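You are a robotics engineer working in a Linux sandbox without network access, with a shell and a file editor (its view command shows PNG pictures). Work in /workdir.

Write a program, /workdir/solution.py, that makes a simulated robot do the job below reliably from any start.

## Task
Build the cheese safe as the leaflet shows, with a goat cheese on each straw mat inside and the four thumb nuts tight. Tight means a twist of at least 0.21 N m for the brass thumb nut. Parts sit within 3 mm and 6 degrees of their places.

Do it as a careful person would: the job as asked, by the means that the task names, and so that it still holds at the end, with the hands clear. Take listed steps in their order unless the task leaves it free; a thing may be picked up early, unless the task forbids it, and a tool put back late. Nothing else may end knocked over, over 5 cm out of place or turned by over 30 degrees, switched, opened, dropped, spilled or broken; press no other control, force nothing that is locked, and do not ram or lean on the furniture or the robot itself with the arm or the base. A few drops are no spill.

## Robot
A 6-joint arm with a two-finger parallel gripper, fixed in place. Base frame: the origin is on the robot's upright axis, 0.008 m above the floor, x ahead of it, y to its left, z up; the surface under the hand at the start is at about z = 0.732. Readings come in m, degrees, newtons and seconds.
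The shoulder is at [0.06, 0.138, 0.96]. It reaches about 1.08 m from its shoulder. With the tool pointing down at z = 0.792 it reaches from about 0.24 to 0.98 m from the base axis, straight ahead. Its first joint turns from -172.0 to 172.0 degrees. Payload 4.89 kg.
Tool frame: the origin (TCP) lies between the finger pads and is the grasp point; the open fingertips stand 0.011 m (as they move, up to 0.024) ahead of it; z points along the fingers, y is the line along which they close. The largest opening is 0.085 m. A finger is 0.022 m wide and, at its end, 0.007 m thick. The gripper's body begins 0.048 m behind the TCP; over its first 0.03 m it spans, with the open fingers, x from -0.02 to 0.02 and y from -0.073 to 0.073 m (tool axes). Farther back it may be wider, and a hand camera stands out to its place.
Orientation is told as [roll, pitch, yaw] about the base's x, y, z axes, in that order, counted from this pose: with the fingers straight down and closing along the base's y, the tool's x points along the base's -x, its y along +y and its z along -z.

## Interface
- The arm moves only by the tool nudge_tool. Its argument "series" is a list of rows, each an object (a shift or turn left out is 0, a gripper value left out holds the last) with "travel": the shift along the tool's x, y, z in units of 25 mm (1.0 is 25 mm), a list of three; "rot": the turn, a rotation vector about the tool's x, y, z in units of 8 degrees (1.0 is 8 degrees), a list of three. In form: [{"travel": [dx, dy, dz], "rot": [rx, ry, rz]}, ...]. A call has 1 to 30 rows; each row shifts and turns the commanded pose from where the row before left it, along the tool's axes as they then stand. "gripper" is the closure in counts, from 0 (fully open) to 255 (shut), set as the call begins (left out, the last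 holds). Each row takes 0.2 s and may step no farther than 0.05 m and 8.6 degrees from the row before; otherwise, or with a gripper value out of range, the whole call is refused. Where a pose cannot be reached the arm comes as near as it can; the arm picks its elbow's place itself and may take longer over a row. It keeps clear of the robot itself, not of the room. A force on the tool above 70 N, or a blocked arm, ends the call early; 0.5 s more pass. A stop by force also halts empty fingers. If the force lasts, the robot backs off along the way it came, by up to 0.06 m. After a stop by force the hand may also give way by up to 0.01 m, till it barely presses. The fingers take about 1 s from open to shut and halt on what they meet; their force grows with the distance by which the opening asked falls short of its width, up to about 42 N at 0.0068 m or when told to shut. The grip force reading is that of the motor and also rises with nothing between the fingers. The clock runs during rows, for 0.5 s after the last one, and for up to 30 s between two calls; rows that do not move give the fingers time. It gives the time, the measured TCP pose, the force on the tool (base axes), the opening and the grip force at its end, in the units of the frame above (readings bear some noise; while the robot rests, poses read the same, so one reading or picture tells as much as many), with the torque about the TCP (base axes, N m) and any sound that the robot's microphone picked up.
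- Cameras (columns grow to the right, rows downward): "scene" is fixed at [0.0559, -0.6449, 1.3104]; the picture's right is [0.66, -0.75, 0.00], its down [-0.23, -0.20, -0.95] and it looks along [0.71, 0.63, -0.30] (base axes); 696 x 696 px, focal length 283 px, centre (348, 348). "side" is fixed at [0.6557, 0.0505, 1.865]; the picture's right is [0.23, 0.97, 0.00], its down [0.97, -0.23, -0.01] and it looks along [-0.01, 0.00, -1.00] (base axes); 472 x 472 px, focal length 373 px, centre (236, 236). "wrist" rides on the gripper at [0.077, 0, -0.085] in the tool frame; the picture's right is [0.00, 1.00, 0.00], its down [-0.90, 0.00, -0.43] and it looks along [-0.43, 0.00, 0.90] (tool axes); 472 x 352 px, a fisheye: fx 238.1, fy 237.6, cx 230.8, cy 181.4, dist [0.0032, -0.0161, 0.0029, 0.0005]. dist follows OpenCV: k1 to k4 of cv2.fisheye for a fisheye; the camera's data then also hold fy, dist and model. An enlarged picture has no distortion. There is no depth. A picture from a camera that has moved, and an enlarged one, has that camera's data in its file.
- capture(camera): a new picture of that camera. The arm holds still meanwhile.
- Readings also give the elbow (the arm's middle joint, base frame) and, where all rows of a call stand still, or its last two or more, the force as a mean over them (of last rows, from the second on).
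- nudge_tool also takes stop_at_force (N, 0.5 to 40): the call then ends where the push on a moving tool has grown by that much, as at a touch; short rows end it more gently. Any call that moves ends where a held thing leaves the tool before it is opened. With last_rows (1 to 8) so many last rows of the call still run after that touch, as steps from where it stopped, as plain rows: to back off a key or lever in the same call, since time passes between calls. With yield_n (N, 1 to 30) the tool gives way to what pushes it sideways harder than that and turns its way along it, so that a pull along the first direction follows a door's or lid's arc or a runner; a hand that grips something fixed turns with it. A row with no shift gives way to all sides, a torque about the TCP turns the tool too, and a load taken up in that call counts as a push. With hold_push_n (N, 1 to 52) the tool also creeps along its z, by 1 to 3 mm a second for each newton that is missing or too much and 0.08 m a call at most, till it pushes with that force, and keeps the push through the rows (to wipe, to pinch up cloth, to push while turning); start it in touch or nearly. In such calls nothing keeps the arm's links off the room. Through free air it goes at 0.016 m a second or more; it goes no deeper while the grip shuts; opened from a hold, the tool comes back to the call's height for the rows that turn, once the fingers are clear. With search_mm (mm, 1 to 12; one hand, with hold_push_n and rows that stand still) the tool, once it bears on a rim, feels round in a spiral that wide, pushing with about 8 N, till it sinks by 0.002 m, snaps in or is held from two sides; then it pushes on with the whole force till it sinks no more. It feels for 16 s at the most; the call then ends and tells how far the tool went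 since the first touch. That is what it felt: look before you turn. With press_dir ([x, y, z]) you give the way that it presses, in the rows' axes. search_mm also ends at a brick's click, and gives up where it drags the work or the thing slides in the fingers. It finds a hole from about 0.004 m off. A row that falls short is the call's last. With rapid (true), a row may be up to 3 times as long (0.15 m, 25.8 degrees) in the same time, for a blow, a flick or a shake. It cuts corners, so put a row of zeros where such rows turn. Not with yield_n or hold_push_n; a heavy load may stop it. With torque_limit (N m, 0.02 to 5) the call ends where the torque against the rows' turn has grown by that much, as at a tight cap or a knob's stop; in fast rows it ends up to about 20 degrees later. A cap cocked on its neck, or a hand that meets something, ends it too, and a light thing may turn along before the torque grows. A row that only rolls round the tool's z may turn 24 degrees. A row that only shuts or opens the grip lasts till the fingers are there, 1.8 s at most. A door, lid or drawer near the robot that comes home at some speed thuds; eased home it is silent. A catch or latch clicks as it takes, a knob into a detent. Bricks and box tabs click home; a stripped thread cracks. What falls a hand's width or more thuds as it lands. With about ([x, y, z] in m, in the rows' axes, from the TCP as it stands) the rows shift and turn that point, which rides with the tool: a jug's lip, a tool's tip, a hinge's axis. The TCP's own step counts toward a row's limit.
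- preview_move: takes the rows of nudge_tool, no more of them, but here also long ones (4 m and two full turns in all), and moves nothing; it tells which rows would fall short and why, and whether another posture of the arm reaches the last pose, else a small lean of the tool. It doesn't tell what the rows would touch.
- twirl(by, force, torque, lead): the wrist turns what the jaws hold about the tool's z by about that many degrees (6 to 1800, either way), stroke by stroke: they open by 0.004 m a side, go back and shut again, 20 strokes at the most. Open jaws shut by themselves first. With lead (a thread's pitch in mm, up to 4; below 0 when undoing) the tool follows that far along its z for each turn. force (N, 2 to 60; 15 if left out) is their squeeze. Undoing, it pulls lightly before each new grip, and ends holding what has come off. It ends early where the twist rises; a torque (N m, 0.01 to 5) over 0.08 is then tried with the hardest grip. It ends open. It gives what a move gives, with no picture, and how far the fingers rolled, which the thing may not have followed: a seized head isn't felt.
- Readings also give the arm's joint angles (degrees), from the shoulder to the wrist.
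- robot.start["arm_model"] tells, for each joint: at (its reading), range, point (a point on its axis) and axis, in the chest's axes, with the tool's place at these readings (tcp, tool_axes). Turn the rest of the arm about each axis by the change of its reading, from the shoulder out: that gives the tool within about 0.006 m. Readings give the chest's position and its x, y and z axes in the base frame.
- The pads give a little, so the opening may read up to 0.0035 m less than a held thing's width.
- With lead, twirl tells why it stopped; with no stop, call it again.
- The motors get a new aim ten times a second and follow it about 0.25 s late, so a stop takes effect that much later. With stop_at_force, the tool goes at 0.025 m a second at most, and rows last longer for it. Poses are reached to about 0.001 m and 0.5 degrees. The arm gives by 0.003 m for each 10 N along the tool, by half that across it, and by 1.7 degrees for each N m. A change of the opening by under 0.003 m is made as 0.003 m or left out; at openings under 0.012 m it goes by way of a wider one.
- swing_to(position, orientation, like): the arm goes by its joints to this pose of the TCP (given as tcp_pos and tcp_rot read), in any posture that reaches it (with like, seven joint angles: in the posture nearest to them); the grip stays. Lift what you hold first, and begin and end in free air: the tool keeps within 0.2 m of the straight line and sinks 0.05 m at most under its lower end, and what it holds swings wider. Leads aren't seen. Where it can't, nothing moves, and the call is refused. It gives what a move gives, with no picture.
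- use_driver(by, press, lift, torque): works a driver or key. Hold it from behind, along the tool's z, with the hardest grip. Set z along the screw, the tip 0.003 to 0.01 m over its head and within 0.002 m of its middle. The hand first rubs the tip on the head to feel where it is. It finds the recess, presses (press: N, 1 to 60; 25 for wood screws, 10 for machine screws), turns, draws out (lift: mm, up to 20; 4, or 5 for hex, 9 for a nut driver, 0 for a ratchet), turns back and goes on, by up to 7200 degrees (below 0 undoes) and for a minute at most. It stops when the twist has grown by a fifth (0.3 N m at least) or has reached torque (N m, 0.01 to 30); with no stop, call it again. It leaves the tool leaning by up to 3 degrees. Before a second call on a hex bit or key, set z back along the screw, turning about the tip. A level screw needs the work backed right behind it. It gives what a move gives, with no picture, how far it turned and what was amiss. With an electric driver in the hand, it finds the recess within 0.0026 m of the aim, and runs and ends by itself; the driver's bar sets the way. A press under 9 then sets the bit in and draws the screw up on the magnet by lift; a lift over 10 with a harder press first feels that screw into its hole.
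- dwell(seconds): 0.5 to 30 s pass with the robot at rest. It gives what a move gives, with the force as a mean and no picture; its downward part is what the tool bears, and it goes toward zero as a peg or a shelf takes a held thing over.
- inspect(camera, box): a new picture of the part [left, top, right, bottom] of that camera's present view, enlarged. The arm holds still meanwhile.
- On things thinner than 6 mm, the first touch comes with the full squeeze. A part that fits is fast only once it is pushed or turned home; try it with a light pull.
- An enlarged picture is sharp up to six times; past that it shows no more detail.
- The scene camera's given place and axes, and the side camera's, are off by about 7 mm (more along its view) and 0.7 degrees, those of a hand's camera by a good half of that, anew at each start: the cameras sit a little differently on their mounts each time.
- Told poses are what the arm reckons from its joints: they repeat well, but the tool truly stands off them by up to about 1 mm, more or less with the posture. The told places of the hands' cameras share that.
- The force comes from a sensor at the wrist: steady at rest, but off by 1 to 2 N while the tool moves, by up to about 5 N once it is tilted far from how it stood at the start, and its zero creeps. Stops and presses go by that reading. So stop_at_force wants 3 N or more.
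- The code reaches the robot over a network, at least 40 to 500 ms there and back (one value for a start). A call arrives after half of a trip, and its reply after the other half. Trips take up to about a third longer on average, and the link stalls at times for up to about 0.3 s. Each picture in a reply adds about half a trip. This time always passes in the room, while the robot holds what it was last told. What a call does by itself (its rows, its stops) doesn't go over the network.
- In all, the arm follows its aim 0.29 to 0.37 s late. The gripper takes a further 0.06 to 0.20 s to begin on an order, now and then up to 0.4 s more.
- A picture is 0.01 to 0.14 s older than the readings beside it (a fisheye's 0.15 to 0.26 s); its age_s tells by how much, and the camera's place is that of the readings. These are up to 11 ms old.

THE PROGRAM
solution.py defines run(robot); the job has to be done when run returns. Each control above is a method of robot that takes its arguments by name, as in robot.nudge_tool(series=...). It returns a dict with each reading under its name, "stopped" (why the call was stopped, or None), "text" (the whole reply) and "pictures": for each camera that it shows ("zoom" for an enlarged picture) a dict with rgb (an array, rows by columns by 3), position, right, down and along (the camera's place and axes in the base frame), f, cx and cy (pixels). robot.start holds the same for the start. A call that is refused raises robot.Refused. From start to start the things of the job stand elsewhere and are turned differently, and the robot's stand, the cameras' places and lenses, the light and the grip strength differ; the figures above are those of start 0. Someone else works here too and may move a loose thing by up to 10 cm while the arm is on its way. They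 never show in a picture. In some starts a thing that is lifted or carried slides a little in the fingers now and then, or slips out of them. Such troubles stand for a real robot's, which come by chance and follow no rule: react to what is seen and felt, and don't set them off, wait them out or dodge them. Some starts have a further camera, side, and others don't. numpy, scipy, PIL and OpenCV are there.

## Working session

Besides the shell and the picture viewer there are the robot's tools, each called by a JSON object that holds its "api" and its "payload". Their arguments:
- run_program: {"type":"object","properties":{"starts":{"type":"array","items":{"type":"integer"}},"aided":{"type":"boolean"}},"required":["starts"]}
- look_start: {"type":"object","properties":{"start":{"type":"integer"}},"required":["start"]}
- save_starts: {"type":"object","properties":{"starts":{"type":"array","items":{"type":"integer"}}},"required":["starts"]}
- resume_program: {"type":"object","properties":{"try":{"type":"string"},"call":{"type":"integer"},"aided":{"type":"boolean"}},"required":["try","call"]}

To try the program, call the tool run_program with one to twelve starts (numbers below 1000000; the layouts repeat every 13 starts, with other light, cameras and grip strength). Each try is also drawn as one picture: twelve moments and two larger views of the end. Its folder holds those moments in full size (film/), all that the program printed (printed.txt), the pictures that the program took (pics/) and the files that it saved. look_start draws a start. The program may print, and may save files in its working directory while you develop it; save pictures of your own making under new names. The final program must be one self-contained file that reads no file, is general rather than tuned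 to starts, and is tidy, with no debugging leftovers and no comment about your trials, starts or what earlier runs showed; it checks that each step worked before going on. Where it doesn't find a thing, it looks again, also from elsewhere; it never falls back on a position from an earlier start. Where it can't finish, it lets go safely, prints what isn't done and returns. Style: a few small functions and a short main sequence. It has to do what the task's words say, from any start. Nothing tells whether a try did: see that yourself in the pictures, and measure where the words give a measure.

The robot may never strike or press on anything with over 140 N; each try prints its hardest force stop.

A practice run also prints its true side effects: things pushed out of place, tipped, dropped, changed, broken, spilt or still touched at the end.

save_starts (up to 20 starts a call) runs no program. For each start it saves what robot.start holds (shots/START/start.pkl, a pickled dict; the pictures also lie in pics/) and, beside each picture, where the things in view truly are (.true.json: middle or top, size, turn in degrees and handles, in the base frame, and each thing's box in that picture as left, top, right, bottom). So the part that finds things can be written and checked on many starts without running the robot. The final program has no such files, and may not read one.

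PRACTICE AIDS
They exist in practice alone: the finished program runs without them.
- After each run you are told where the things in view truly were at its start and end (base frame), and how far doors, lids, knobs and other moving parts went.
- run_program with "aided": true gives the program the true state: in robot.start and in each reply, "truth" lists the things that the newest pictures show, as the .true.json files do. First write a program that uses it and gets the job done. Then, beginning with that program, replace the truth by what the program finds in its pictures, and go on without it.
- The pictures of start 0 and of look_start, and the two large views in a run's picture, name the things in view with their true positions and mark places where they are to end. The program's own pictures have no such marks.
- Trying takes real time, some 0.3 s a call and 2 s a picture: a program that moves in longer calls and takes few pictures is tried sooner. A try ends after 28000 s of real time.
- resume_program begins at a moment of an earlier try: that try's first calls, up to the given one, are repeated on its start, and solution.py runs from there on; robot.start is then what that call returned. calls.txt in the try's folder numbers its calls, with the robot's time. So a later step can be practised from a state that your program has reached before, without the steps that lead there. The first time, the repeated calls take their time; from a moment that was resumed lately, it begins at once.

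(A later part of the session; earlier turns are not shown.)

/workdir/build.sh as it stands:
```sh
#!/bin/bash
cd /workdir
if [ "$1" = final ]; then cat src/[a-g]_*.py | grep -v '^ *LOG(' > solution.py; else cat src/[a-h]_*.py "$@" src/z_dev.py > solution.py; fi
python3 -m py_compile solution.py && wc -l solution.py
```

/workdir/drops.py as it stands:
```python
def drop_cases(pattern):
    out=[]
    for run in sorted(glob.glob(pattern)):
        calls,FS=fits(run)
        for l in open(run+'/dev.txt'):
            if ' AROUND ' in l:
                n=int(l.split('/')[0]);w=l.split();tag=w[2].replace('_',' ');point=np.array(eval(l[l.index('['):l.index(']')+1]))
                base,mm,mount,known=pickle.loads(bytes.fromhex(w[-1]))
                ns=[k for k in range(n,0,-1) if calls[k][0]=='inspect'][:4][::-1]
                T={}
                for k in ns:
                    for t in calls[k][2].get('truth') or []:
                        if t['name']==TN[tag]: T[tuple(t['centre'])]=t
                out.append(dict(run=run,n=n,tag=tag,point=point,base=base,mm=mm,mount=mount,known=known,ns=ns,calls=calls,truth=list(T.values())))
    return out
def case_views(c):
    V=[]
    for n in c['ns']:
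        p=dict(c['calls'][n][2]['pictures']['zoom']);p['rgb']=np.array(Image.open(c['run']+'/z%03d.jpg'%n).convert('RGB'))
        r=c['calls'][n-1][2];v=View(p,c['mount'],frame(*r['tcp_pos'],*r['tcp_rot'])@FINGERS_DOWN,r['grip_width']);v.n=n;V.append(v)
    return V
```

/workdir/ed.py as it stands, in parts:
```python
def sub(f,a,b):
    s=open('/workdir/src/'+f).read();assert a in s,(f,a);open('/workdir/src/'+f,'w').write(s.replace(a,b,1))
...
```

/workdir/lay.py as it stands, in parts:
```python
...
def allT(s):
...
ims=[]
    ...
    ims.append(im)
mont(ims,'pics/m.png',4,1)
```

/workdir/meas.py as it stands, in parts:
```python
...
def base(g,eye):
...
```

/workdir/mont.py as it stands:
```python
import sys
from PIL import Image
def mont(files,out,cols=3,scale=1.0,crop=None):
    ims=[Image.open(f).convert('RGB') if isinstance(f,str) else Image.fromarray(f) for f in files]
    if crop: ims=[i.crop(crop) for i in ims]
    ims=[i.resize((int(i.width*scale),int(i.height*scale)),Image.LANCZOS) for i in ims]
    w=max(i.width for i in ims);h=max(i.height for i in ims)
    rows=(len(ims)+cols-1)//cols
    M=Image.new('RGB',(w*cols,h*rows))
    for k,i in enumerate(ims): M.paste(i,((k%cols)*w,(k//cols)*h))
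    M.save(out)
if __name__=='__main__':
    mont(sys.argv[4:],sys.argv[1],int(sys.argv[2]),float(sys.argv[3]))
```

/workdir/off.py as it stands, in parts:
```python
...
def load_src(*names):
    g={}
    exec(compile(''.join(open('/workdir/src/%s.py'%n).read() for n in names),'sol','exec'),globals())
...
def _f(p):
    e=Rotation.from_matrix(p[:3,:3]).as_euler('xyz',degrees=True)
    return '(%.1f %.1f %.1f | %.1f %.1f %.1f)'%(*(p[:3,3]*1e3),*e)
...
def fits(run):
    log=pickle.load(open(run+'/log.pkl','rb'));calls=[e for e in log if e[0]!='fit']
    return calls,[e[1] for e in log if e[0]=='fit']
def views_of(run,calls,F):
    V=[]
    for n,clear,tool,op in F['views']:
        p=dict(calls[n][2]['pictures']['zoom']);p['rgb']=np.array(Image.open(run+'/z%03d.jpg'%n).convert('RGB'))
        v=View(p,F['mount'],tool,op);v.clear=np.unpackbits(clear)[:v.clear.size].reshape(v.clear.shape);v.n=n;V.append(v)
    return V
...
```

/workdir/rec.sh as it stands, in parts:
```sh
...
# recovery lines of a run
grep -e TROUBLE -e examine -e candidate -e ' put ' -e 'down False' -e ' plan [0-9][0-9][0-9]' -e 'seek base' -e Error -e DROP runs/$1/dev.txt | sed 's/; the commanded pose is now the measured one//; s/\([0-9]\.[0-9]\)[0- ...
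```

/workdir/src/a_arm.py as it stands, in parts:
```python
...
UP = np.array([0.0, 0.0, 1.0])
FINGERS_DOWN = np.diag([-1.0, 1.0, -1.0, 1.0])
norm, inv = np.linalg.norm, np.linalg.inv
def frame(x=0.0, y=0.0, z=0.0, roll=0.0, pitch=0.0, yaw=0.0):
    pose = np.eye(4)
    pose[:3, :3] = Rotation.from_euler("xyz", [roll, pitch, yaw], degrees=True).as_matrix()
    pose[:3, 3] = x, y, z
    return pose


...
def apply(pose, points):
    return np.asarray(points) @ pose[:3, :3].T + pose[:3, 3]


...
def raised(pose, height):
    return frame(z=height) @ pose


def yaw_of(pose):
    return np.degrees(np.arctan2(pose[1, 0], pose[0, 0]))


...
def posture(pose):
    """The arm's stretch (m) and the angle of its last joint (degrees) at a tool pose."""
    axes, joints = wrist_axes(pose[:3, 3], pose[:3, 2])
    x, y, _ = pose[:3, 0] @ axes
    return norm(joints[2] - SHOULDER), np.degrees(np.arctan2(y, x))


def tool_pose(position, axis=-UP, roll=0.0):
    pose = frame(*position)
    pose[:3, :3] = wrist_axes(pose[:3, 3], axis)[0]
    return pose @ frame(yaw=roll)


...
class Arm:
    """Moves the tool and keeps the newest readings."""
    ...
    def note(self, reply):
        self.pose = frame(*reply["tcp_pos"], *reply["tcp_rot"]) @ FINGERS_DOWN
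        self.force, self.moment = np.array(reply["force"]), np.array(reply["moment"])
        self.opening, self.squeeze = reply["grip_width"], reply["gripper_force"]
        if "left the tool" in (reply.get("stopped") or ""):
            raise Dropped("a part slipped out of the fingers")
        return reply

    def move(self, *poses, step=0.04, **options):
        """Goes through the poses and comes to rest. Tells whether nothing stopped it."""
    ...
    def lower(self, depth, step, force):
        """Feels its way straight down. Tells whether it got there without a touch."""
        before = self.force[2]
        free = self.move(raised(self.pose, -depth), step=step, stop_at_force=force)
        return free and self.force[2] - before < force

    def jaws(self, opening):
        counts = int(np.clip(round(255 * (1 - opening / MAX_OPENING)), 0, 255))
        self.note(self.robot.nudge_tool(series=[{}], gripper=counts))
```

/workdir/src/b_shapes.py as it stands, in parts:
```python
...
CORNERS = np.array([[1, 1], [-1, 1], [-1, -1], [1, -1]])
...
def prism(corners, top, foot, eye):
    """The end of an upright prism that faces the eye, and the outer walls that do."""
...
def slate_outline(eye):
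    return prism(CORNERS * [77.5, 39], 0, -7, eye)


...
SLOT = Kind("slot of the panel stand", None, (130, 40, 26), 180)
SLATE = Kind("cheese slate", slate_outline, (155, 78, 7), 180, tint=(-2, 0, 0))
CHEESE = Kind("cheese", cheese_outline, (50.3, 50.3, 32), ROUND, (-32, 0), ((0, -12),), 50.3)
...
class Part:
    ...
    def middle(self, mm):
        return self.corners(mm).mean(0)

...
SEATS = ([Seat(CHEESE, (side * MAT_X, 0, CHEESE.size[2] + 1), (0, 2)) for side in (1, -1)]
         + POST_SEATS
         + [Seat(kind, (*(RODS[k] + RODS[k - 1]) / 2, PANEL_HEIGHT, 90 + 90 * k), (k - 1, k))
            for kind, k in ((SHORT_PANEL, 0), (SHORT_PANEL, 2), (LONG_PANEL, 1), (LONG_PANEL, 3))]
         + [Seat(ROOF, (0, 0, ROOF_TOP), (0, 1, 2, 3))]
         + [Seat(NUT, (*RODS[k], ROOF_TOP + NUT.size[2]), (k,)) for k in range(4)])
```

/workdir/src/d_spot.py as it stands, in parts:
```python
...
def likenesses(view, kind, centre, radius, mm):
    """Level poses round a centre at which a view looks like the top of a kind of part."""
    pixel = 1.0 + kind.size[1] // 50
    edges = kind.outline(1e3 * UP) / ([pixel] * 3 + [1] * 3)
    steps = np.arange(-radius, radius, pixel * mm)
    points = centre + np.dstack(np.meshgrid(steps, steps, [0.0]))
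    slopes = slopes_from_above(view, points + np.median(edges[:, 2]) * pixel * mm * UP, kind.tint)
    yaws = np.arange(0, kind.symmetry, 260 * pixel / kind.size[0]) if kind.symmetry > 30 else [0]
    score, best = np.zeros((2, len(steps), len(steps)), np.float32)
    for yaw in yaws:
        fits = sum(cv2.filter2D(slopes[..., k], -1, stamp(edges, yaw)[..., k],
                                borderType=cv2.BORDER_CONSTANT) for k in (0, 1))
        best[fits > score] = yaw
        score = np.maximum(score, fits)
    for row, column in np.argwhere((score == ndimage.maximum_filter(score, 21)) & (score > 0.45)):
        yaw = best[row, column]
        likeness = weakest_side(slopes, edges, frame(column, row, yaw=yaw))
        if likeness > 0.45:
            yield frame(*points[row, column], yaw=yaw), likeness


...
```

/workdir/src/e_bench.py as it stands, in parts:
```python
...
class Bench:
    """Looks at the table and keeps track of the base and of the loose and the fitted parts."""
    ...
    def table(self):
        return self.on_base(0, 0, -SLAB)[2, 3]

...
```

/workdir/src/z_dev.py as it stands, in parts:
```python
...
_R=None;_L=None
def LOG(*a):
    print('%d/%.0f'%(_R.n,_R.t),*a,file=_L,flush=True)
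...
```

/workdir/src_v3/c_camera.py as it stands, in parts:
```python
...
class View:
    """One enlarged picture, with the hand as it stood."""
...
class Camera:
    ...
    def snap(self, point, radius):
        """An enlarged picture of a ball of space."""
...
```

```bash
cd /workdir && grep -h 'spot cheese slate' runs/022_*/dev.txt; for r in 022_start10 022_start8; do echo == $r; grep -v -e ' spot ' -e fallen runs/$r/dev.txt | sed -E ':a; s/(\([^)]*[0-9])\.[0-9]+/\1/; ta' | sed 's/; the commanded pose is now the measured one//' | cut -c1-190 | head -50; done
```

```text
22/50    spot cheese slate (536.97 54.39 750.03 | -0.01 -0.00 85.12) 0.46 0.62
28/76    spot cheese slate (770.69 518.24 750.12 | -0.02 -0.00 70.97) 0.46 0.60
28/76    spot cheese slate (717.30 529.15 749.53 | 0.00 0.00 70.87) 0.54 0.71
== 022_start10
18/38 base (743 270 760 | 0 -0 99) 0.9428571428571428 0.0009362327458401168 (2 4 -4 | 0 -0 0)
32/111  plan 4 (743 511 853 | 180 0 -94) (-4 0 0 | 180 0 180) False
36/122  take short panel (743 516 853 | 0 0 85) (0 -0 -0 | 0 0 -0) 0.95 1.00 TRUE [0.744, 0.517, 0.803] yaw -94.0 tilt 0 z [0.752, 0.854]
38/127  down True (0 -0 -0 | 0 -0 -0) [ 0.7  0.2 -0.1]
39/128  shut 0.0055 0.0056 31.0 [ 0.6  0.5 -0.1]
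42/139 TROUBLE practice
52/158   candidate (627 46 753 | -90 -0 87) 0.94
60/188  examine short panel (627 46 753 | -89 0 86) 0.82 TRUE [0.679, 0.045, 0.754] yaw -93.0 tilt 90 z [0.751, 0.757]
68/202  examine short panel (627 46 753 | -89 0 86) 0.80 TRUE [0.679, 0.045, 0.754] yaw -93.0 tilt 90 z [0.751, 0.757]
68/202  plan 213 (634 46 778 | -179 0 86) (0 -7 24 | -90 0 180) (684 44 846 | 0 0 -161)
73/217  down True (0 0 1 | -0 0 -0) [-0.4 -0.4  4.8]
74/218  shut 0.0 0.0140 26.9 [0.5 0.2 1.2]
74/218 TROUBLE the fingers missed the short panel
84/240  examine short panel (626 49 748 | -89 10 89) 0.40 TRUE [0.677, 0.053, 0.754] yaw -87.0 tilt 90 z [0.751, 0.757]
92/256   candidate (624 49 753 | 90 0 -87) 0.95
100/286  examine short panel (625 49 753 | 89 0 -87) 0.83 TRUE [0.677, 0.053, 0.754] yaw -87.0 tilt 90 z [0.751, 0.757]
108/300  examine short panel (625 49 753 | 90 -0 -87) 0.79 TRUE [0.677, 0.053, 0.754] yaw -87.0 tilt 90 z [0.751, 0.757]
108/300  plan 213 (720 54 778 | -179 -0 -87) (0 -7 24 | -90 0 180) (684 44 846 | 0 0 -161)
113/314       [nudge_tool] STOP ['stopped in row 17: force']
113/314  down False (0 -0 -2 | 0 0 0) [ 0.7 -0.2  0.5]
114/316  shut 0.0 0.0140 26.7 [ 1.   0.  -0.2]
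114/316 TROUBLE the fingers missed the short panel
124/335  examine short panel (625 49 753 | 89 0 -87) 0.79 TRUE [0.677, 0.053, 0.754] yaw -87.0 tilt 90 z [0.751, 0.757]
124/335  plan 214 (632 49 777 | 179 0 -87) (0 7 24 | -90 0 0) (684 44 846 | 0 0 -161)
129/350  down True (0 -1 1 | -0 -0 -0) [ 2.9 -0.4  3.8]
130/352  shut 0.0 0.0140 24.8 [0.9 0.4 0.2]
130/352 TROUBLE the fingers missed the short panel
140/371  examine short panel (623 51 746 | 91 0 -86) 0.31 TRUE [0.675, 0.056, 0.747] yaw -86.0 tilt 90 z [0.744, 0.75]
148/386   candidate (789 48 790 | 32 -47 -125) 0.45
148/386   candidate (668 209 760 | -93 -3 98) 0.50
148/386   candidate (717 172 737 | 163 -33 -163) 0.47
150/407  plan 4 (782 508 853 | -180 -0 -94) (-4 0 0 | 180 0 180) False
155/420  take short panel (783 513 853 | 0 0 85) (0 -0 -0 | 0 0 -0) 0.94 1.00 TRUE [0.783, 0.514, 0.803] yaw -94.0 tilt 0 z [0.752, 0.854]
157/425  down True (0 0 -0 | 0 0 -0) [0.7 0.4 0.5]
158/426  shut 0.0055 0.0056 31.1 [ 0.6  0.4 -0.1]
164/443  in hand (-0 -0 1 | -0 0 0) 0.94
166/450       [nudge_tool] STOP ['stopped in row 20: force']
166/450   put (0 0 -1 | -0 -0 -0) F[0.6 0.3 0.7] M[-0.07  0.12  0.02] TRUE [0.532, 0.273, 0.795] yaw -180.0 tilt 0 z [0.744, 0.847]
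170/459  plan 10 (817 486 853 | -178 -0 -94) (-23 0 0 | 180 0 180) False
175/472  take long panel (822 510 854 | 0 0 85) (0 -0 0 | 0 0 -0) 0.85 0.88 TRUE [0.822, 0.511, 0.803] yaw -94.0 tilt 0 z [0.752, 0.854]
177/477  down True (0 -0 -0 | -0 -0 0) [ 0.6  0.3 -0.6]
178/479  shut 0.0055 0.0056 31.2 [ 0.5  0.2 -0.4]
181/490 TROUBLE practice
191/509   candidate (621 45 759 | 90 0 -96) 0.94
199/540  examine long panel (621 45 759 | 89 -0 -96) 0.82 TRUE [0.673, 0.04, 0.759] yaw -97.0 tilt 90 z [0.757, 0.762]
207/555  examine long panel (621 45 759 | 89 -0 -96) 0.86 TRUE [0.673, 0.04, 0.759] yaw -97.0 tilt 90 z [0.757, 0.762]
207/555  plan 214 (716 34 782 | -179 0 83) (0 7 24 | -90 0 0) (684 44 846 | 0 0 -161)
212/570       [nudge_tool] STOP ['stopped in row 17: force']
212/570  down False (0 0 -3 | -0 0 0) [0.5 0.6 1.4]
212/570 TROUBLE the fingers met something beside the long panel
== 022_start8
18/36 base (644 267 760 | -0 0 85) 0.9575757575757575 0.0009539360312620601 (-2 3 1 | -0 -0 -0)
32/93  plan 4 (674 537 854 | 180 0 -109) (-5 0 -0 | 180 0 180) False
36/101  take short panel (675 542 854 | -0 -0 70) (0 -0 -0 | -0 -0 -0) 0.95 0.94 TRUE [0.676, 0.542, 0.802] yaw -109.0 tilt 0 z [0.75, 0.854]
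38/105  down True (0 -0 -0 | 0 -0 -0) [-0.9 -0.4  0.7]
39/106  shut 0.0056 0.0057 22.2 [-1.5 -0.3  0.5]
42/116 TROUBLE practice
52/133   candidate (640 51 747 | -95 -1 -107) 0.97
60/162  examine short panel (640 51 746 | -95 -1 -107) 0.78 TRUE [0.591, 0.068, 0.752] yaw -108.0 tilt 96 z [0.743, 0.761]
68/174  examine short panel (640 51 746 | -95 -1 -107) 0.79 TRUE [0.591, 0.068, 0.752] yaw -108.0 tilt 96 z [0.743, 0.761]
68/174  plan 202 (551 81 780 | 174 -1 -107) (0 7 24 | -90 0 0) (586 70 847 | 0 0 -166)
73/187       [nudge_tool] STOP ['stopped in row 18: force']
73/187  down False (0 -0 -1 | 0 0 0) [-1.9 -0.8  2.5]
74/188  shut 0.0 0.0143 19.9 [-1.6 -0.8  1.8]
74/188 TROUBLE the fingers missed the short panel
84/206  examine short panel (640 52 746 | -95 -1 -107) 0.76 TRUE [0.592, 0.069, 0.751] yaw -108.0 tilt 95 z [0.743, 0.76]
84/206  plan 209 (551 81 779 | -174 1 72) (0 -7 24 | -90 0 180) (586 70 847 | 0 0 -166)
89/219       [nudge_tool] STOP ['stopped in row 18: force']
89/219  down False (-0 0 -1 | -0 -0 0) [-1.7 -0.3  0.7]
90/220  shut 0.0 0.0143 19.6 [-1.2 -0.4 -0.3]
90/220 TROUBLE the fingers missed the short panel
100/238  examine short panel (640 52 746 | -95 -1 -107) 0.82 TRUE [0.592, 0.069, 0.751] yaw -108.0 tilt 95 z [0.743, 0.76]
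100/238  plan 214 (543 59 779 | 174 -1 -107) (-23 7 24 | -90 0 0) (586 70 847 | 0 0 -166)
105/251       [nudge_tool] STOP ['stopped in row 18: force']
105/251  down False (0 -0 -1 | -0 0 0) [-1.3 -0.9  1.9]
106/252  shut 0.0 0.0143 20.0 [-0.9 -1.4  0.9]
106/252 TROUBLE the fingers missed the short panel
116/270  examine short panel (640 52 746 | -95 -1 -107) 0.79 TRUE [0.592, 0.069, 0.751] yaw -107.0 tilt 95 z [0.743, 0.76]
116/270  plan 215 (544 59 779 | -174 1 72) (23 -7 24 | -90 0 180) (586 70 847 | 0 0 -166)
121/283       [nudge_tool] STOP ['stopped in row 19: force']
121/283  down False (-0 0 -1 | -0 0 0) [-1.9 -0.2  1.5]
122/284  shut 0.0 0.0143 19.3 [-1.4 -0.3  0.6]
122/284 TROUBLE the fingers missed the short panel
126/292  plan 8 (743 493 854 | -180 -0 -109) (-24 0 -0 | 180 0 180) False
131/304  take long panel (751 516 854 | -0 0 70) (0 -0 -0 | -0 0 -0) 1.00 1.00 TRUE [0.752, 0.516, 0.802] yaw -109.0 tilt 0 z [0.75, 0.854]
133/308  down True (0 -0 -0 | 0 0 -0) [-0.8 -0.7 -0.2]
134/309  shut 0.0056 0.0057 22.4 [-1.1 -0.5 -0.1]
137/321 TROUBLE practice
147/338   candidate (456 50 763 | -90 -13 -117) 0.93
155/366  examine long panel (456 50 763 | -89 -13 -117) 0.81 TRUE [0.411, 0.075, 0.763] yaw -118.0 tilt 90 z [0.743, 0.784]
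163/378  examine long panel (456 50 763 | -89 -13 -117) 0.80 TRUE [0.411, 0.075, 0.763] yaw -118.0 tilt 90 z [0.743, 0.784]
163/378  plan 218 (373 100 786 | -179 -13 -117) (0 7 24 | -90 0 0) (475 70 847 | 0 0 -90)
168/391       [nudge_tool] STOP ['stopped in row 17: force']
168/391  down False (0 -0 -2 | -0 0 0) [-1.3  0.1  0.8]
168/391 TROUBLE the fingers met something beside the long panel
178/408  examine long panel (456 50 762 | -89 -13 -117) 0.82 TRUE [0.411, 0.075, 0.763] yaw -117.0 tilt 90 z [0.743, 0.784]
178/408  plan 219 (452 59 786 | 179 13 62) (0 7 24 | -90 0 0) (475 70 847 | 0 0 -90)
183/421       [nudge_tool] STOP ['stopped in row 18: force']
183/421  down False (-0 0 -2 | 0 0 0) [-1.5  0.5  1.4]
184/422  shut 0.0 0.0143 17.6 [-1.8 -0.1  0.4]
184/422 TROUBLE the fingers missed the long panel
```

```bash
cd /workdir && cat > mkres.py <<'E'
# usage: mkres.py run callno  -> src/x_state.py with resumed(robot) -> bench, part, seat
exec(open('off.py').read());load_src('a_arm','b_shapes')
calls,FS=fits('runs/'+sys.argv[1]);F=[F for F in FS if F['who']=='plan' and F['n']==int(sys.argv[2])][0]
open('src/x_state.py','w').write('''import pickle as _pk
_F=_pk.loads(bytes.fromhex(%r))
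def resumed(robot):
    robot.start=dict(robot.start);r=robot.nudge_tool(series=[{}]);robot.start.update({k:r[k] for k in('tcp_pos','tcp_rot','force','moment','grip_width','gripper_force')});robot.start['stopped']=None
    robot.start['pictures']=robot.capture(camera='wrist')['pictures']
    S=_F['state'];K={k.name:k for k in globals().values() if isinstance(k,Kind)};b=Bench(Arm(robot));b.camera.mm=S['mm'];b.camera.mount=S['mount'];b.base=S['base']
    for a in('loose','laid_out','awkward'): setattr(b,a,[Part(K[n],p,s) for n,p,s in S[a]])
    b.done=[SEATS[i] for i in S['done']];b.failed_grips=S['failed']
    return b,b.loose[_F['part']],SEATS[_F['seat']]
'''%pickle.dumps(F).hex())
E
python3 mkres.py 022_start10 68; sed -n 66,70p runs/022_start10/calls.txt | cut -c1-100
cat > src/x_probe.py <<'E'
def run(robot):
    bench,part,seat=resumed(robot);arm=bench.arm;mm=bench.mm
    arm.jaws(0)
    for name,(x,z) in (('bar',(0,-4)),('mesh',(0,-40)),('mesh',(0,-70)),('bar',(0,-105))):
        p=apply(part.pose,np.array([x,0,z])*mm)
        t=frame(*p+0.04*UP,yaw=yaw_of(part.pose))@FINGERS_DOWN
        arm.move(raised(t,0.03),t);f0=arm.force[2]
        arm.lower(0.02,0.0003,4)
        for k in range(3):
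            LOG(name,_f(arm.pose),arm.force[2]-f0);arm.move(raised(arm.pose,-0.002),step=0.001)
        arm.move(t)
E
./build.sh src/x_state.py src/x_probe.py
```

```text
66 198.5 s inspect
67 201.5 s nudge_tool
68 201.8 s inspect
69 203.3 s inspect
70 205.4 s nudge_tool
1525 solution.py
```

{"api": "resume_program", "payload": {"try": "022_start10", "call": 68, "aided": true}}

```text
start 10: the program ran to its end; ended at 299 s after 32 calls; force stops 0; side effects: none; picture: runs/023_start10/film.png
truly, at the start (base frame, m): grooved post middle [0.599, 0.362, 0.796], turned -81.0 degrees; grooved post middle [0.573, 0.42, 0.796], turned 34.0 degrees; grooved post middle [0.487, 0.49, 0.796], turned 163.0 degrees; grooved post middle [0.695, 0.671, 0.796], turned 133.0 degrees; short mesh panel middle [0.744, 0.517, 0.803], turned -94.0 degrees; short mesh panel middle [0.783, 0.514, 0.803], turned -94.0 degrees; long mesh panel middle [0.822, 0.511, 0.803], turned -94.0 degrees; long mesh panel middle [0.861, 0.508, 0.803], turned -94.0 degrees; round goat cheese middle [0.478, 0.108, 0.759], turned 166.0 degrees; round goat cheese middle [0.901, 0.317, 0.759], turned 120.0 degrees; cheese safe roof middle [0.893, -0.019, 0.763], turned -12.0 degrees; brass thumb nut middle [0.654, 0.575, 0.752], turned -104.0 degrees; brass thumb nut middle [0.507, 0.187, 0.752], turned -1.0 degrees; brass thumb nut middle [0.557, 0.358, 0.752], turned 18.0 degrees; brass thumb nut middle [0.554, 0.206, 0.752], turned 152.0 degrees; cheese slate middle [0.693, 0.045, 0.748], turned -81.0 degrees
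truly, at the end (base frame, m): grooved post middle [0.599, 0.362, 0.796], turned -81.0 degrees; grooved post middle [0.573, 0.42, 0.796], turned 34.0 degrees; grooved post middle [0.487, 0.49, 0.796], turned 163.0 degrees; grooved post middle [0.695, 0.671, 0.796], turned 133.0 degrees; short mesh panel middle [0.683, 0.051, 0.754], turned -89.0 degrees; short mesh panel middle [0.783, 0.514, 0.803], turned -94.0 degrees; long mesh panel middle [0.822, 0.511, 0.803], turned -94.0 degrees; long mesh panel middle [0.861, 0.508, 0.803], turned -94.0 degrees; round goat cheese middle [0.478, 0.108, 0.759], turned 166.0 degrees; round goat cheese middle [0.901, 0.317, 0.759], turned 120.0 degrees; cheese safe roof middle [0.893, -0.019, 0.763], turned -12.0 degrees; brass thumb nut middle [0.654, 0.575, 0.752], turned -104.0 degrees; brass thumb nut middle [0.507, 0.187, 0.752], turned -1.0 degrees; brass thumb nut middle [0.557, 0.358, 0.752], turned 18.0 degrees; brass thumb nut middle [0.554, 0.206, 0.752], turned 152.0 degrees; cheese slate middle [0.694, 0.045, 0.748], turned -81.0 degrees
```

```bash
cd /workdir && cat $(ls -d runs/* | tail -1)/dev.txt | cut -c1-150
```

```text
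2/203       [capture]  ['taken']
7/226       [nudge_tool] STOP ['stopped in row 5: force']
7/226 bar (631.90 46.70 775.10 | -179.80 -0.30 -93.10) 0.6
8/228 bar (631.40 46.50 774.90 | -179.80 -0.20 -93.00) 5.3999999999999995
9/230 bar (631.40 46.50 774.90 | -179.60 -0.10 -93.00) 10.2
14/248       [nudge_tool] STOP ['stopped in row 21: force']
14/248 mesh (665.10 45.20 780.60 | -180.00 0.20 -92.90) 0.7
15/250 mesh (665.10 45.30 780.50 | -180.00 0.10 -92.90) 5.0
16/252 mesh (665.10 45.30 780.50 | -180.00 0.10 -92.90) 9.899999999999999
21/269       [nudge_tool] STOP ['stopped in row 21: force']
21/269 mesh (693.60 43.30 780.60 | -180.00 0.20 -92.90) -0.19999999999999998
22/271 mesh (693.60 43.30 780.60 | -180.00 0.10 -92.90) 4.1000000000000005
23/273 mesh (693.60 43.30 780.50 | -180.00 0.10 -92.90) 9.1
28/291       [nudge_tool] STOP ['stopped in row 22: force']
28/291 bar (725.80 41.10 780.70 | -179.90 0.20 -92.90) 1.0
29/293 bar (725.80 41.10 780.70 | -179.80 0.10 -92.90) 4.8
30/295 bar (725.80 41.10 780.60 | -179.80 0.10 -92.90) 9.5
```

```bash
cd /workdir && cat > src/x_probe.py <<'E'
def run(robot):
    bench,part,seat=resumed(robot);arm=bench.arm;mm=bench.mm
    def true():
        t=min([t for t in _R.truth if 'short' in t['name']],key=lambda t:t['centre'][2]);return frame(*t['centre'],yaw=t['yaw']),t
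    for k in range(2):
        bench.camera.snap(part.middle(mm),0.1)
        P,t=true();LOG(t)
        c=P@frame(57.25*mm,-54.5*mm,yaw=-45)@frame(-0.002-0.008*k)
        tool=min([c@frame(z=0.0215,yaw=y)@FINGERS_DOWN for y in(0,180)],key=lambda p:abs(posture(p)[1]))
        arm.jaws(0.04+0.016*k);arm.move(raised(tool,0.05),tool);LOG('at',_f(arm.pose),arm.force)
        for w in (0.03,0.024,0.02,0):
            arm.jaws(w+0.016*k*(w>0));LOG(w,arm.opening,arm.squeeze,arm.force)
        arm.move(raised(tool,0.05),step=0.005);bench.camera.snap(part.middle(mm),0.1);LOG(true()[1])
        arm.jaws(0.05)
    # friction of the pad on the table, and of the panel
    P,t=true()
    for name,p in (('table',frame(0.58,0.03,bench.table())),('panel',raised(P,0.003))):
        arm.jaws(0);tool=tool_pose(p[:3,3]+0.03*UP);arm.move(raised(tool,0.05),tool);f0=arm.force.copy()
        arm.lower(0.02,0.0005,4)
        for d in (1,-1):
            r=arm.note(robot.nudge_tool(series=[{}]*5+[{'travel':[0,0.06*d,0]}]*8,hold_push_n=10));LOG(name,arm.force-f0,_f(arm.pose))
        arm.move(raised(tool,0.05))
E
./build.sh src/x_state.py src/x_probe.py; python3 - <<'E'
exec(open('off.py').read());load_src('a_arm','b_shapes','c_camera','d_spot');exec(open('drops.py').read())
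for i,c in enumerate(drop_cases('runs/019_*')):
    if 'panel' in c['tag']:
        print(i,c['run'],c['tag'],'table %.3f'%(c['base'][2,3]-.018),[(t['tilt'],t['foot_top_z'],np.round(apply(inv(c['base']),t['centre'])[:2],2).tolist()) for t in c['truth'] if t['tilt']>3])
E
grep -l 'left the tool' runs/*/dev.txt; grep -h -B3 'left the tool' runs/01[5-8]*/dev.txt | grep -e 'left the' -e shut| cut -c1-120
```

```text
1536 solution.py
0 runs/019_start1 short panel table 0.743 []
1 runs/019_start1 short panel table 0.743 [(102, [0.743, 0.78], [0.27, -0.02]), (83, [0.743, 0.782], [-0.0, -0.13])]
2 runs/019_start1 long panel table 0.743 [(4, [0.751, 0.861], [0.22, -0.16])]
3 runs/019_start1 long panel table 0.743 [(4, [0.751, 0.861], [0.22, -0.16]), (27, [0.761, 0.869], [0.09, -0.14])]
8 runs/019_start11 short panel table 0.735 []
9 runs/019_start11 short panel table 0.735 [(4, [0.742, 0.855], [0.2, -0.04])]
10 runs/019_start11 long panel table 0.735 [(20, [0.734, 0.877], [0.09, -0.09])]
11 runs/019_start11 long panel table 0.735 [(19, [0.734, 0.877], [0.09, -0.09]), (105, [0.734, 0.768], [0.09, -0.22])]
16 runs/019_start12 short panel table 0.731 [(4, [0.739, 0.849], [0.23, 0.01])]
17 runs/019_start12 short panel table 0.731 [(4, [0.739, 0.849], [0.23, 0.01]), (45, [0.748, 0.836], [0.03, 0.02])]
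18 runs/019_start12 long panel table 0.731 []
19 runs/019_start12 long panel table 0.731 [(4, [0.739, 0.849], [0.25, -0.07]), (36, [0.73, 0.823], [0.14, -0.09])]
23 runs/019_start2 short panel table 0.743 [(90, [0.744, 0.75], [0.18, 0.06])]
24 runs/019_start2 short panel table 0.743 [(90, [0.744, 0.75], [0.18, 0.06]), (90, [0.761, 0.767], [0.0, -0.08])]
25 runs/019_start2 long panel table 0.743 [(4, [0.751, 0.858], [0.2, -0.1])]
26 runs/019_start2 long panel table 0.743 [(4, [0.751, 0.858], [0.2, -0.1]), (4, [0.751, 0.858], [0.22, -0.15])]
30 runs/019_start3 short panel table 0.741 []
31 runs/019_start3 short panel table 0.741 [(62, [0.758, 0.819], [0.06, 0.0])]
32 runs/019_start3 long panel table 0.741 [(4, [0.748, 0.862], [0.22, -0.09])]
33 runs/019_start3 long panel table 0.741 [(4, [0.748, 0.862], [0.22, -0.09]), (90, [0.757, 0.764], [-0.06, -0.17])]
37 runs/019_start6 short panel table 0.742 []
38 runs/019_start6 short panel table 0.742 []
39 runs/019_start6 long panel table 0.742 [(4, [0.749, 0.864], [0.26, -0.04])]
40 runs/019_start6 long panel table 0.742 [(4, [0.749, 0.864], [0.26, -0.04]), (4, [0.749, 0.864], [0.23, -0.08])]
44 runs/019_start7 short panel table 0.740 [(109, [0.742, 0.828], [0.14, 0.03])]
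45 runs/019_start7 short panel table 0.740 [(109, [0.742, 0.828], [0.14, 0.03])]
46 runs/019_start7 long panel table 0.740 [(4, [0.748, 0.849], [0.23, -0.05])]
47 runs/019_start7 long panel table 0.740 [(4, [0.748, 0.849], [0.23, -0.05]), (24, [0.757, 0.861], [0.11, -0.03])]
51 runs/019_start9 short panel table 0.738 [(92, [0.756, 0.771], [0.15, -0.02]), (4, [0.746, 0.854], [0.28, -0.01])]
52 runs/019_start9 short panel table 0.738 [(92, [0.756, 0.771], [0.15, -0.02]), (4, [0.746, 0.854], [0.28, -0.01])]
53 runs/019_start9 long panel table 0.738 []
54 runs/019_start9 long panel table 0.738 [(80, [0.738, 0.768], [-0.14, -0.18])]
runs/013_start1/dev.txt
runs/013_start5/dev.txt
runs/014_start1/dev.txt
runs/014_start6/dev.txt
runs/015_start2/dev.txt
runs/017_start1/dev.txt
runs/017_start6/dev.txt
runs/018_start10/dev.txt
runs/018_start4/dev.txt
runs/018_start5/dev.txt
runs/019_start12/dev.txt
runs/019_start3/dev.txt
runs/019_start6/dev.txt
runs/021_start9/dev.txt
41/108  shut 0.0493 0.04936033291653176 3.8 [0.3 0.  0.4]
43/114       [nudge_tool] STOP ['heard: thud', 'stopped in row 15: the held thing left the tool; the commanded pose is n
69/149  shut 0.0508 0.050754283022173614 4.4 [0.2 0.5 0.6]
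70/151       [nudge_tool] STOP ['stopped in row 6: the held thing left the tool; the commanded pose is now the measured 
85/180  shut 0.0505 0.050754283022173614 3.8 [0.4 0.  1.2]
87/185       [nudge_tool] STOP ['heard: thud', 'stopped in row 14: the held thing left the tool; the commanded pose is n
76/172  shut 0.0525 0.052640591182089705 5.6 [0.1 0.3 0.4]
78/180       [nudge_tool] STOP ['stopped in row 22: the held thing left the tool; the commanded pose is now the measured
396/939  shut 0.0244 0.02377583374139133 32.6 [ 0.7  0.1 -0.1]
398/943       [nudge_tool] STOP ['stopped in row 5: the held thing left the tool; the commanded pose is now the measured
436/1150  shut 0.0244 0.02377583374139133 32.6 [ 0.2  0.3 -0.1]
438/1155       [nudge_tool] STOP ['heard: thud', 'stopped in row 6: the held thing left the tool; the commanded pose is 
361/793  shut 0.0139 0.013616118941670282 37.5 [-0.8 -1.5  0. ]
362/795       [nudge_tool] STOP ['stopped in row 6: the held thing left the tool; the commanded pose is now the measured
93/202  shut 0.0255 0.025730013747265933 22.6 [ 0.4 -0.5  0.4]
95/207       [nudge_tool] STOP ['heard: thud', 'stopped in row 12: the held thing left the tool; the commanded pose is n
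```

{"api": "resume_program", "payload": {"try": "022_start10", "call": 68, "aided": true}}

```text
start 10: the program ran to its end; ended at 274 s after 34 calls; force stops 0; side effects: none; picture: runs/024_start10/film.png
truly, at the start (base frame, m): grooved post middle [0.599, 0.362, 0.796], turned -81.0 degrees; grooved post middle [0.573, 0.42, 0.796], turned 34.0 degrees; grooved post middle [0.487, 0.49, 0.796], turned 163.0 degrees; grooved post middle [0.695, 0.671, 0.796], turned 133.0 degrees; short mesh panel middle [0.744, 0.517, 0.803], turned -94.0 degrees; short mesh panel middle [0.783, 0.514, 0.803], turned -94.0 degrees; long mesh panel middle [0.822, 0.511, 0.803], turned -94.0 degrees; long mesh panel middle [0.861, 0.508, 0.803], turned -94.0 degrees; round goat cheese middle [0.478, 0.108, 0.759], turned 166.0 degrees; round goat cheese middle [0.901, 0.317, 0.759], turned 120.0 degrees; cheese safe roof middle [0.893, -0.019, 0.763], turned -12.0 degrees; brass thumb nut middle [0.654, 0.575, 0.752], turned -104.0 degrees; brass thumb nut middle [0.507, 0.187, 0.752], turned -1.0 degrees; brass thumb nut middle [0.557, 0.358, 0.752], turned 18.0 degrees; brass thumb nut middle [0.554, 0.206, 0.752], turned 152.0 degrees; cheese slate middle [0.693, 0.045, 0.748], turned -81.0 degrees
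truly, at the end (base frame, m): grooved post middle [0.599, 0.362, 0.796], turned -81.0 degrees; grooved post middle [0.573, 0.42, 0.796], turned 34.0 degrees; grooved post middle [0.487, 0.49, 0.796], turned 163.0 degrees; grooved post middle [0.695, 0.671, 0.796], turned 133.0 degrees; short mesh panel middle [0.706, 0.07, 0.754], turned -93.0 degrees; short mesh panel middle [0.783, 0.514, 0.803], turned -94.0 degrees; long mesh panel middle [0.822, 0.511, 0.803], turned -94.0 degrees; long mesh panel middle [0.861, 0.508, 0.803], turned -94.0 degrees; round goat cheese middle [0.478, 0.108, 0.759], turned 166.0 degrees; round goat cheese middle [0.901, 0.317, 0.759], turned 120.0 degrees; cheese safe roof middle [0.893, -0.019, 0.763], turned -12.0 degrees; brass thumb nut middle [0.654, 0.575, 0.752], turned -104.0 degrees; brass thumb nut middle [0.507, 0.187, 0.752], turned -1.0 degrees; brass thumb nut middle [0.557, 0.358, 0.752], turned 18.0 degrees; brass thumb nut middle [0.554, 0.206, 0.752], turned 152.0 degrees; cheese slate middle [0.693, 0.045, 0.748], turned -81.0 degrees
```

```bash
cd /workdir && cat $(ls -d runs/* | tail -1)/dev.txt | cut -c1-190
```

```text
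2/203       [capture]  ['taken']
3/203 {'name': 'short mesh panel', 'centre': [0.679, 0.045, 0.754], 'size': [0.108, 0.006, 0.102], 'yaw': -93.0, 'tilt': 90, 'foot_top_z': [0.751, 0.757]}
5/209 at (626.70 -4.30 775.40 | -179.90 0.10 -137.80) [0.7 0.2 0.4]
6/211 0.03 0.0297 0.1 [0.5 0.3 0.6]
7/212 0.024 0.0235 0.0 [0.6 0.2 0.4]
8/214 0.02 0.02 0.0 [0.8 0.4 0.4]
9/215 0 0.0 25.3 [0.5 0.4 0.1]
11/219 {'name': 'short mesh panel', 'centre': [0.689, 0.054, 0.754], 'size': [0.108, 0.006, 0.102], 'yaw': -93.0, 'tilt': 90, 'foot_top_z': [0.751, 0.757]}
13/222 {'name': 'short mesh panel', 'centre': [0.689, 0.054, 0.754], 'size': [0.108, 0.006, 0.102], 'yaw': -93.0, 'tilt': 90, 'foot_top_z': [0.751, 0.757]}
15/226 at (642.80 9.90 775.40 | 179.80 -0.10 -137.90) [0.3 0.3 0.1]
16/227 0.03 0.0464 0.1 [0.6 0.2 0.3]
17/228 0.024 0.0405 0.1 [ 0.3 -0.1  0. ]
18/230 0.02 0.0343 0.2 [0.3 0.1 0. ]
19/232 0 0.0 26.5 [0.6 0.3 0. ]
21/235 {'name': 'short mesh panel', 'centre': [0.704, 0.068, 0.754], 'size': [0.108, 0.006, 0.102], 'yaw': -93.0, 'tilt': 90, 'foot_top_z': [0.751, 0.757]}
25/248       [nudge_tool] STOP ['stopped in row 18: force']
26/251 table [-0.9 -6.1  9.6] (582.80 39.60 768.00 | -179.60 0.00 168.50)
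27/255 table [2.4 5.4 9.5] (581.20 31.40 767.90 | 179.70 0.00 168.60)
31/265       [nudge_tool] STOP ['stopped in row 18: force']
32/268 panel [ 0.4 -4.1  8.5] (705.60 78.20 780.70 | -179.80 0.20 173.90)
33/272 panel [ 0.1  5.4 10.6] (705.10 70.00 780.50 | 179.70 0.20 173.80)
```

```bash
cd /workdir && python3 - <<'E'
exec(open('off.py').read());load_src('a_arm','b_shapes','c_camera','d_spot');exec(open('drops.py').read())
calls,FS=fits('runs/022_start10')
for n in range(165,171):
    c=calls[n];print(n,c[0],c[2].get('t'),c[2].get('tcp_pos'),c[2].get('tcp_rot'),c[2].get('grip_width'),[(t['centre'],t['tilt'],t['foot_top_z']) for t in c[2].get('truth') or [] if 'short' in t['name']])
print([t for t in calls[20][2]['truth'] if 'slate' in t['name']])
from mont import mont
C=drop_cases('runs/019_*');ims=[]
for i in (1,3,11,17,19,24,31,33,44,47,51,54):
    im=np.array(Image.open(C[i]['run']+'/z%03d.jpg'%C[i]['ns'][1]).convert('RGB'));im=cv2.resize(im,(440,440));cv2.putText(im,str(i),(4,20),0,.7,(0,255,255),2);ims.append(im)
mont(ims,'pics/m.png',4,1)
E
python3 - <<'E'
exec(open('/workdir/lay.py').read().split('ims=[]')[0])
for s in range(13): print([(t['size'],) for t in allT(s) if 'slate' in t['name']][:1],[t['size'] for t in allT(s) if 'base' in t['name']][:1])
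E
```

```text
165 nudge_tool 445.2 [0.5259, 0.2732, 0.8634] [-0.1, -0.3, 0.1] 0.0055 [([0.675, 0.056, 0.747], 90, [0.744, 0.75]), ([0.532, 0.273, 0.812], 0, [0.761, 0.864])]
166 nudge_tool 450.1 [0.526, 0.2732, 0.8463] [-0.1, -0.2, 0.1] 0.0055 [([0.675, 0.056, 0.747], 90, [0.744, 0.75]), ([0.532, 0.273, 0.795], 0, [0.744, 0.847])]
167 nudge_tool 451.4 [0.526, 0.2732, 0.8463] [-0.1, -0.2, 0.1] 0.018 [([0.675, 0.056, 0.747], 90, [0.744, 0.75]), ([0.532, 0.276, 0.795], 4, [0.744, 0.846])]
168 nudge_tool 453.6 [0.5256, 0.2732, 0.8865] [-0.1, -0.2, 0.1] 0.018 [([0.675, 0.056, 0.747], 90, [0.744, 0.75]), ([0.528, 0.322, 0.757], 78, [0.744, 0.771])]
169 nudge_tool 459.4 [0.7779, 0.4432, 1.0696] [0.3, 0.6, -124.4] 0.018 [([0.675, 0.056, 0.747], 90, [0.744, 0.75]), ([0.528, 0.322, 0.757], 78, [0.744, 0.771])]
170 inspect None None None None [([0.675, 0.056, 0.747], 90, [0.744, 0.75]), ([0.528, 0.322, 0.757], 78, [0.744, 0.771])]
[{'name': 'cheese slate', 'centre': [0.693, 0.045, 0.748], 'size': [0.162, 0.073, 0.007], 'yaw': -81.0, 'tilt': 0, 'foot_top_z': [0.744, 0.751]}]
[([0.14, 0.079, 0.007],)] [[0.202, 0.165, 0.138]]
[([0.155, 0.078, 0.007],)] [[0.218, 0.178, 0.149]]
[([0.162, 0.072, 0.008],)] [[0.212, 0.173, 0.144]]
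[([0.156, 0.081, 0.007],)] [[0.225, 0.183, 0.153]]
[([0.143, 0.073, 0.007],)] [[0.218, 0.178, 0.149]]
[([0.158, 0.074, 0.007],)] [[0.214, 0.174, 0.146]]
[([0.151, 0.071, 0.007],)] [[0.226, 0.184, 0.154]]
[([0.151, 0.08, 0.007],)] [[0.2, 0.163, 0.136]]
[([0.159, 0.08, 0.007],)] [[0.206, 0.168, 0.14]]
[([0.152, 0.078, 0.007],)] [[0.214, 0.174, 0.146]]
[([0.162, 0.073, 0.007],)] []
[([0.156, 0.071, 0.007],)] [[0.223, 0.181, 0.152]]
[([0.144, 0.071, 0.007],)] [[0.218, 0.178, 0.149]]
```

View /workdir/pics/m.png

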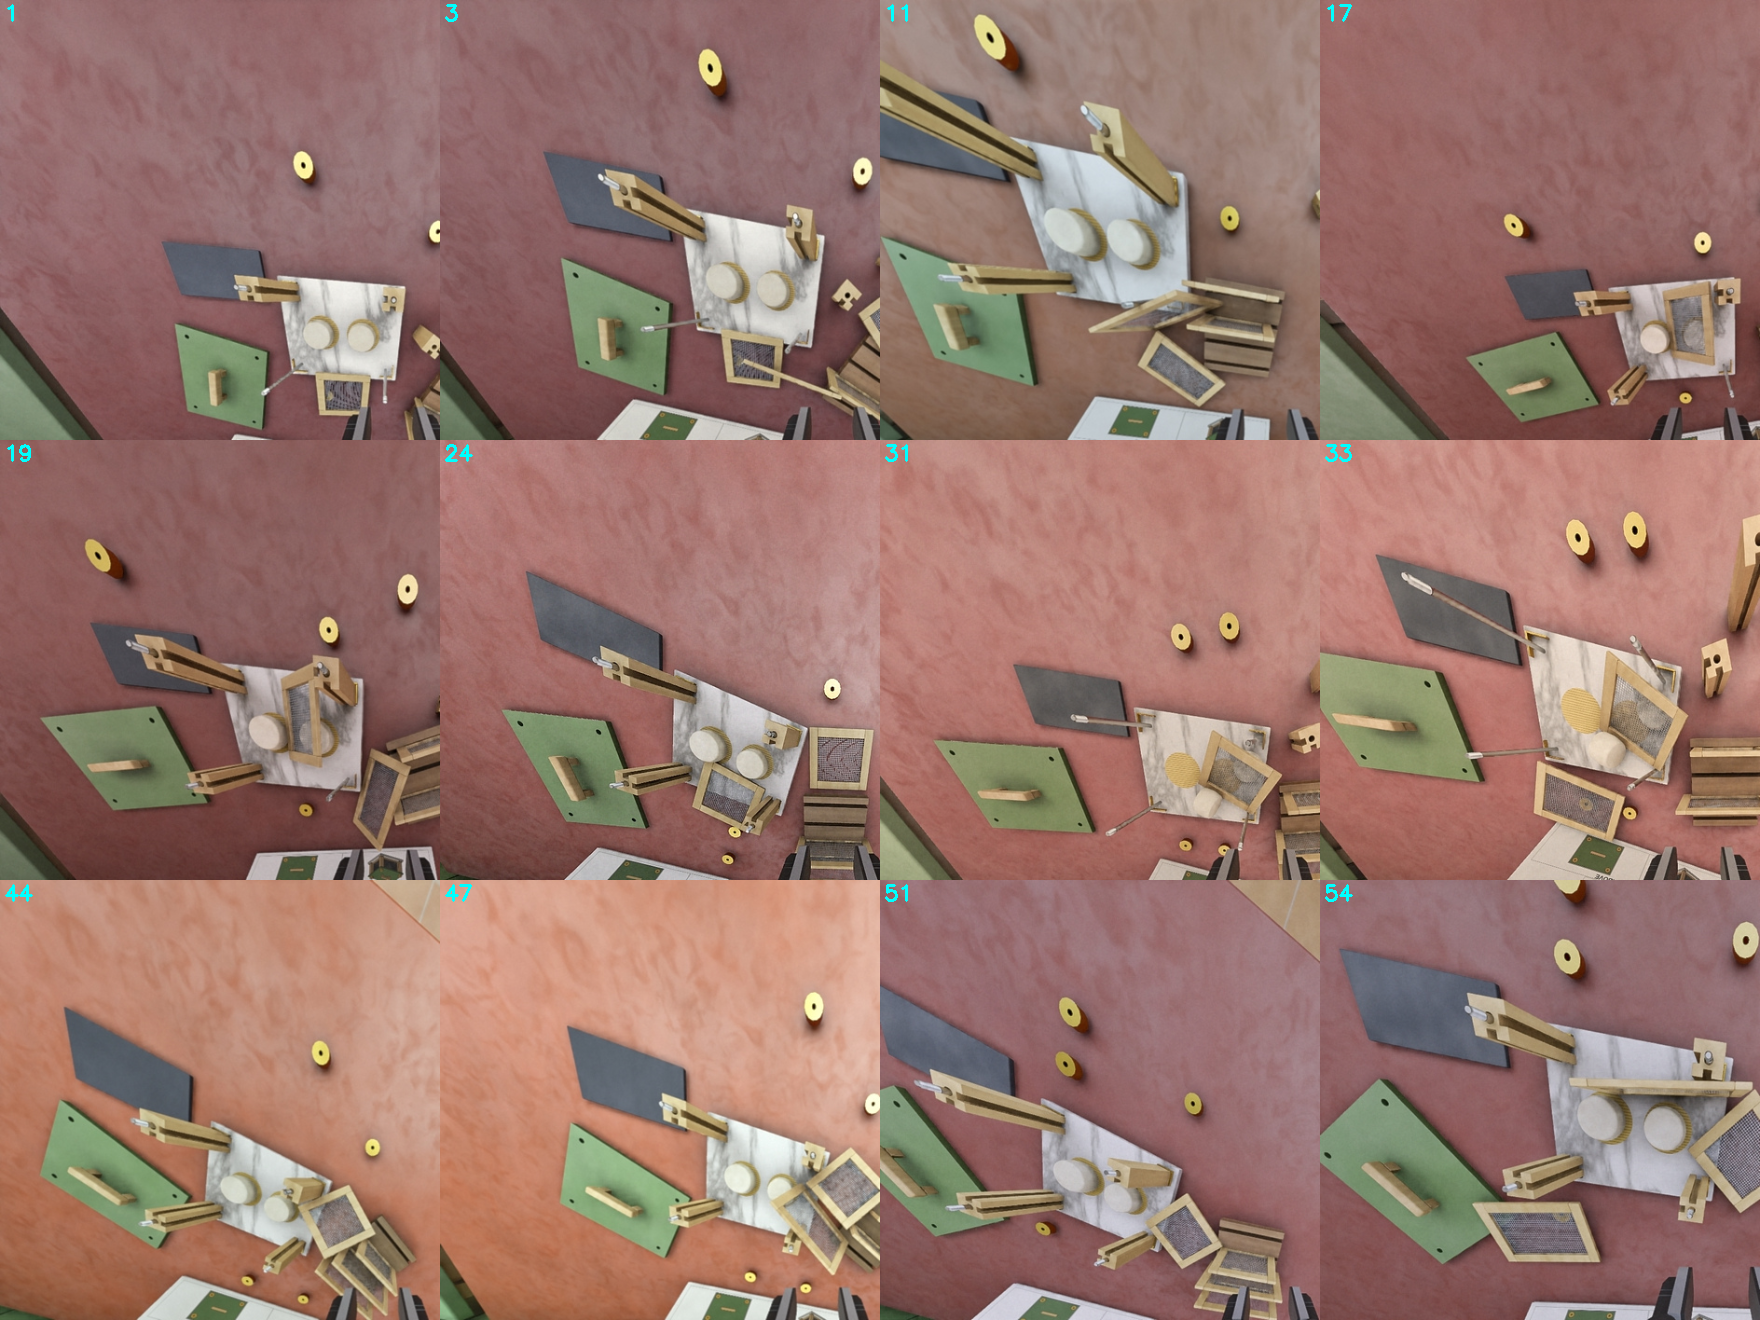

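```bash
cd /workdir && python3 - <<'E'
from ed import *
sub('d_spot.py','    pixel = 1.0 + kind.size[1] // 50\n','    pixel = 4.0 if kind is SLATE else 1.0 + kind.size[1] // 50\n')
sub('b_shapes.py','prism(CORNERS * [77.5, 39], 0, -7, eye)','prism(CORNERS * [79, 39], 0, -7, eye)')
sub('b_shapes.py','(155, 78, 7), 180, tint=(-2, 0, 0))','(168, 86, 7), 180, tint=(-2, 0, 1))')
E
cat > t_sl.py <<'E'
exec(open('lay.py').read().split('ims=[]')[0])
for run in sorted(glob.glob('runs/019_*')+glob.glob('runs/018_*')):
    calls,FS=fits(run);s=int(run.split('start')[1]);t=[t for t in allT(s) if 'slate' in t['name']][0]
    B=[F for F in FS if F['who']=='measure_base'][-1];base=B['out'][0];ns=[n for n in range(B['n']+1,60) if calls[n][0]=='inspect'][:6];out=[]
    for n,(a,l) in zip(ns,((0.1, -0.3), (-0.15, -0.3), (-0.15, 0.0), (0.1, 0.0), (0.1, 0.3), (-0.15, 0.3))):
        p=dict(calls[n][2]['pictures']['zoom']);p['rgb']=np.array(Image.open(run+'/z%03d.jpg'%n).convert('RGB'));r=calls[n-1][2]
        v=View(p,B['mount'],frame(*r['tcp_pos'],*r['tcp_rot'])@FINGERS_DOWN,r['grip_width'])
        out+=['%.2f/%d'%(k,1e3*norm(g[:2,3]-t['centre'][:2])) for g,k in likenesses(v,SLATE,base[:3,3]+[a,l,-0.011],0.264,B['mm'])]
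    print(run,*out)
E
python3 t_sl.py
```

```text
runs/018_start0 0.74/4
runs/018_start10
runs/018_start3 0.82/1 0.83/1 0.46/492
runs/018_start4 0.64/4 0.67/4 0.48/256
runs/018_start5 0.87/2 0.53/5 0.45/540
runs/018_start8 0.78/3 0.54/514 0.50/500
runs/019_start1 0.85/3 0.49/522
runs/019_start11 0.80/2 0.46/260
runs/019_start12 0.71/1 0.72/3
runs/019_start2 0.76/2 0.73/1
runs/019_start3 0.84/1 0.82/1
runs/019_start6 0.64/4 0.54/502
runs/019_start7 0.78/1 0.80/2 0.58/454 0.49/482
runs/019_start9 0.82/2 0.78/3
```

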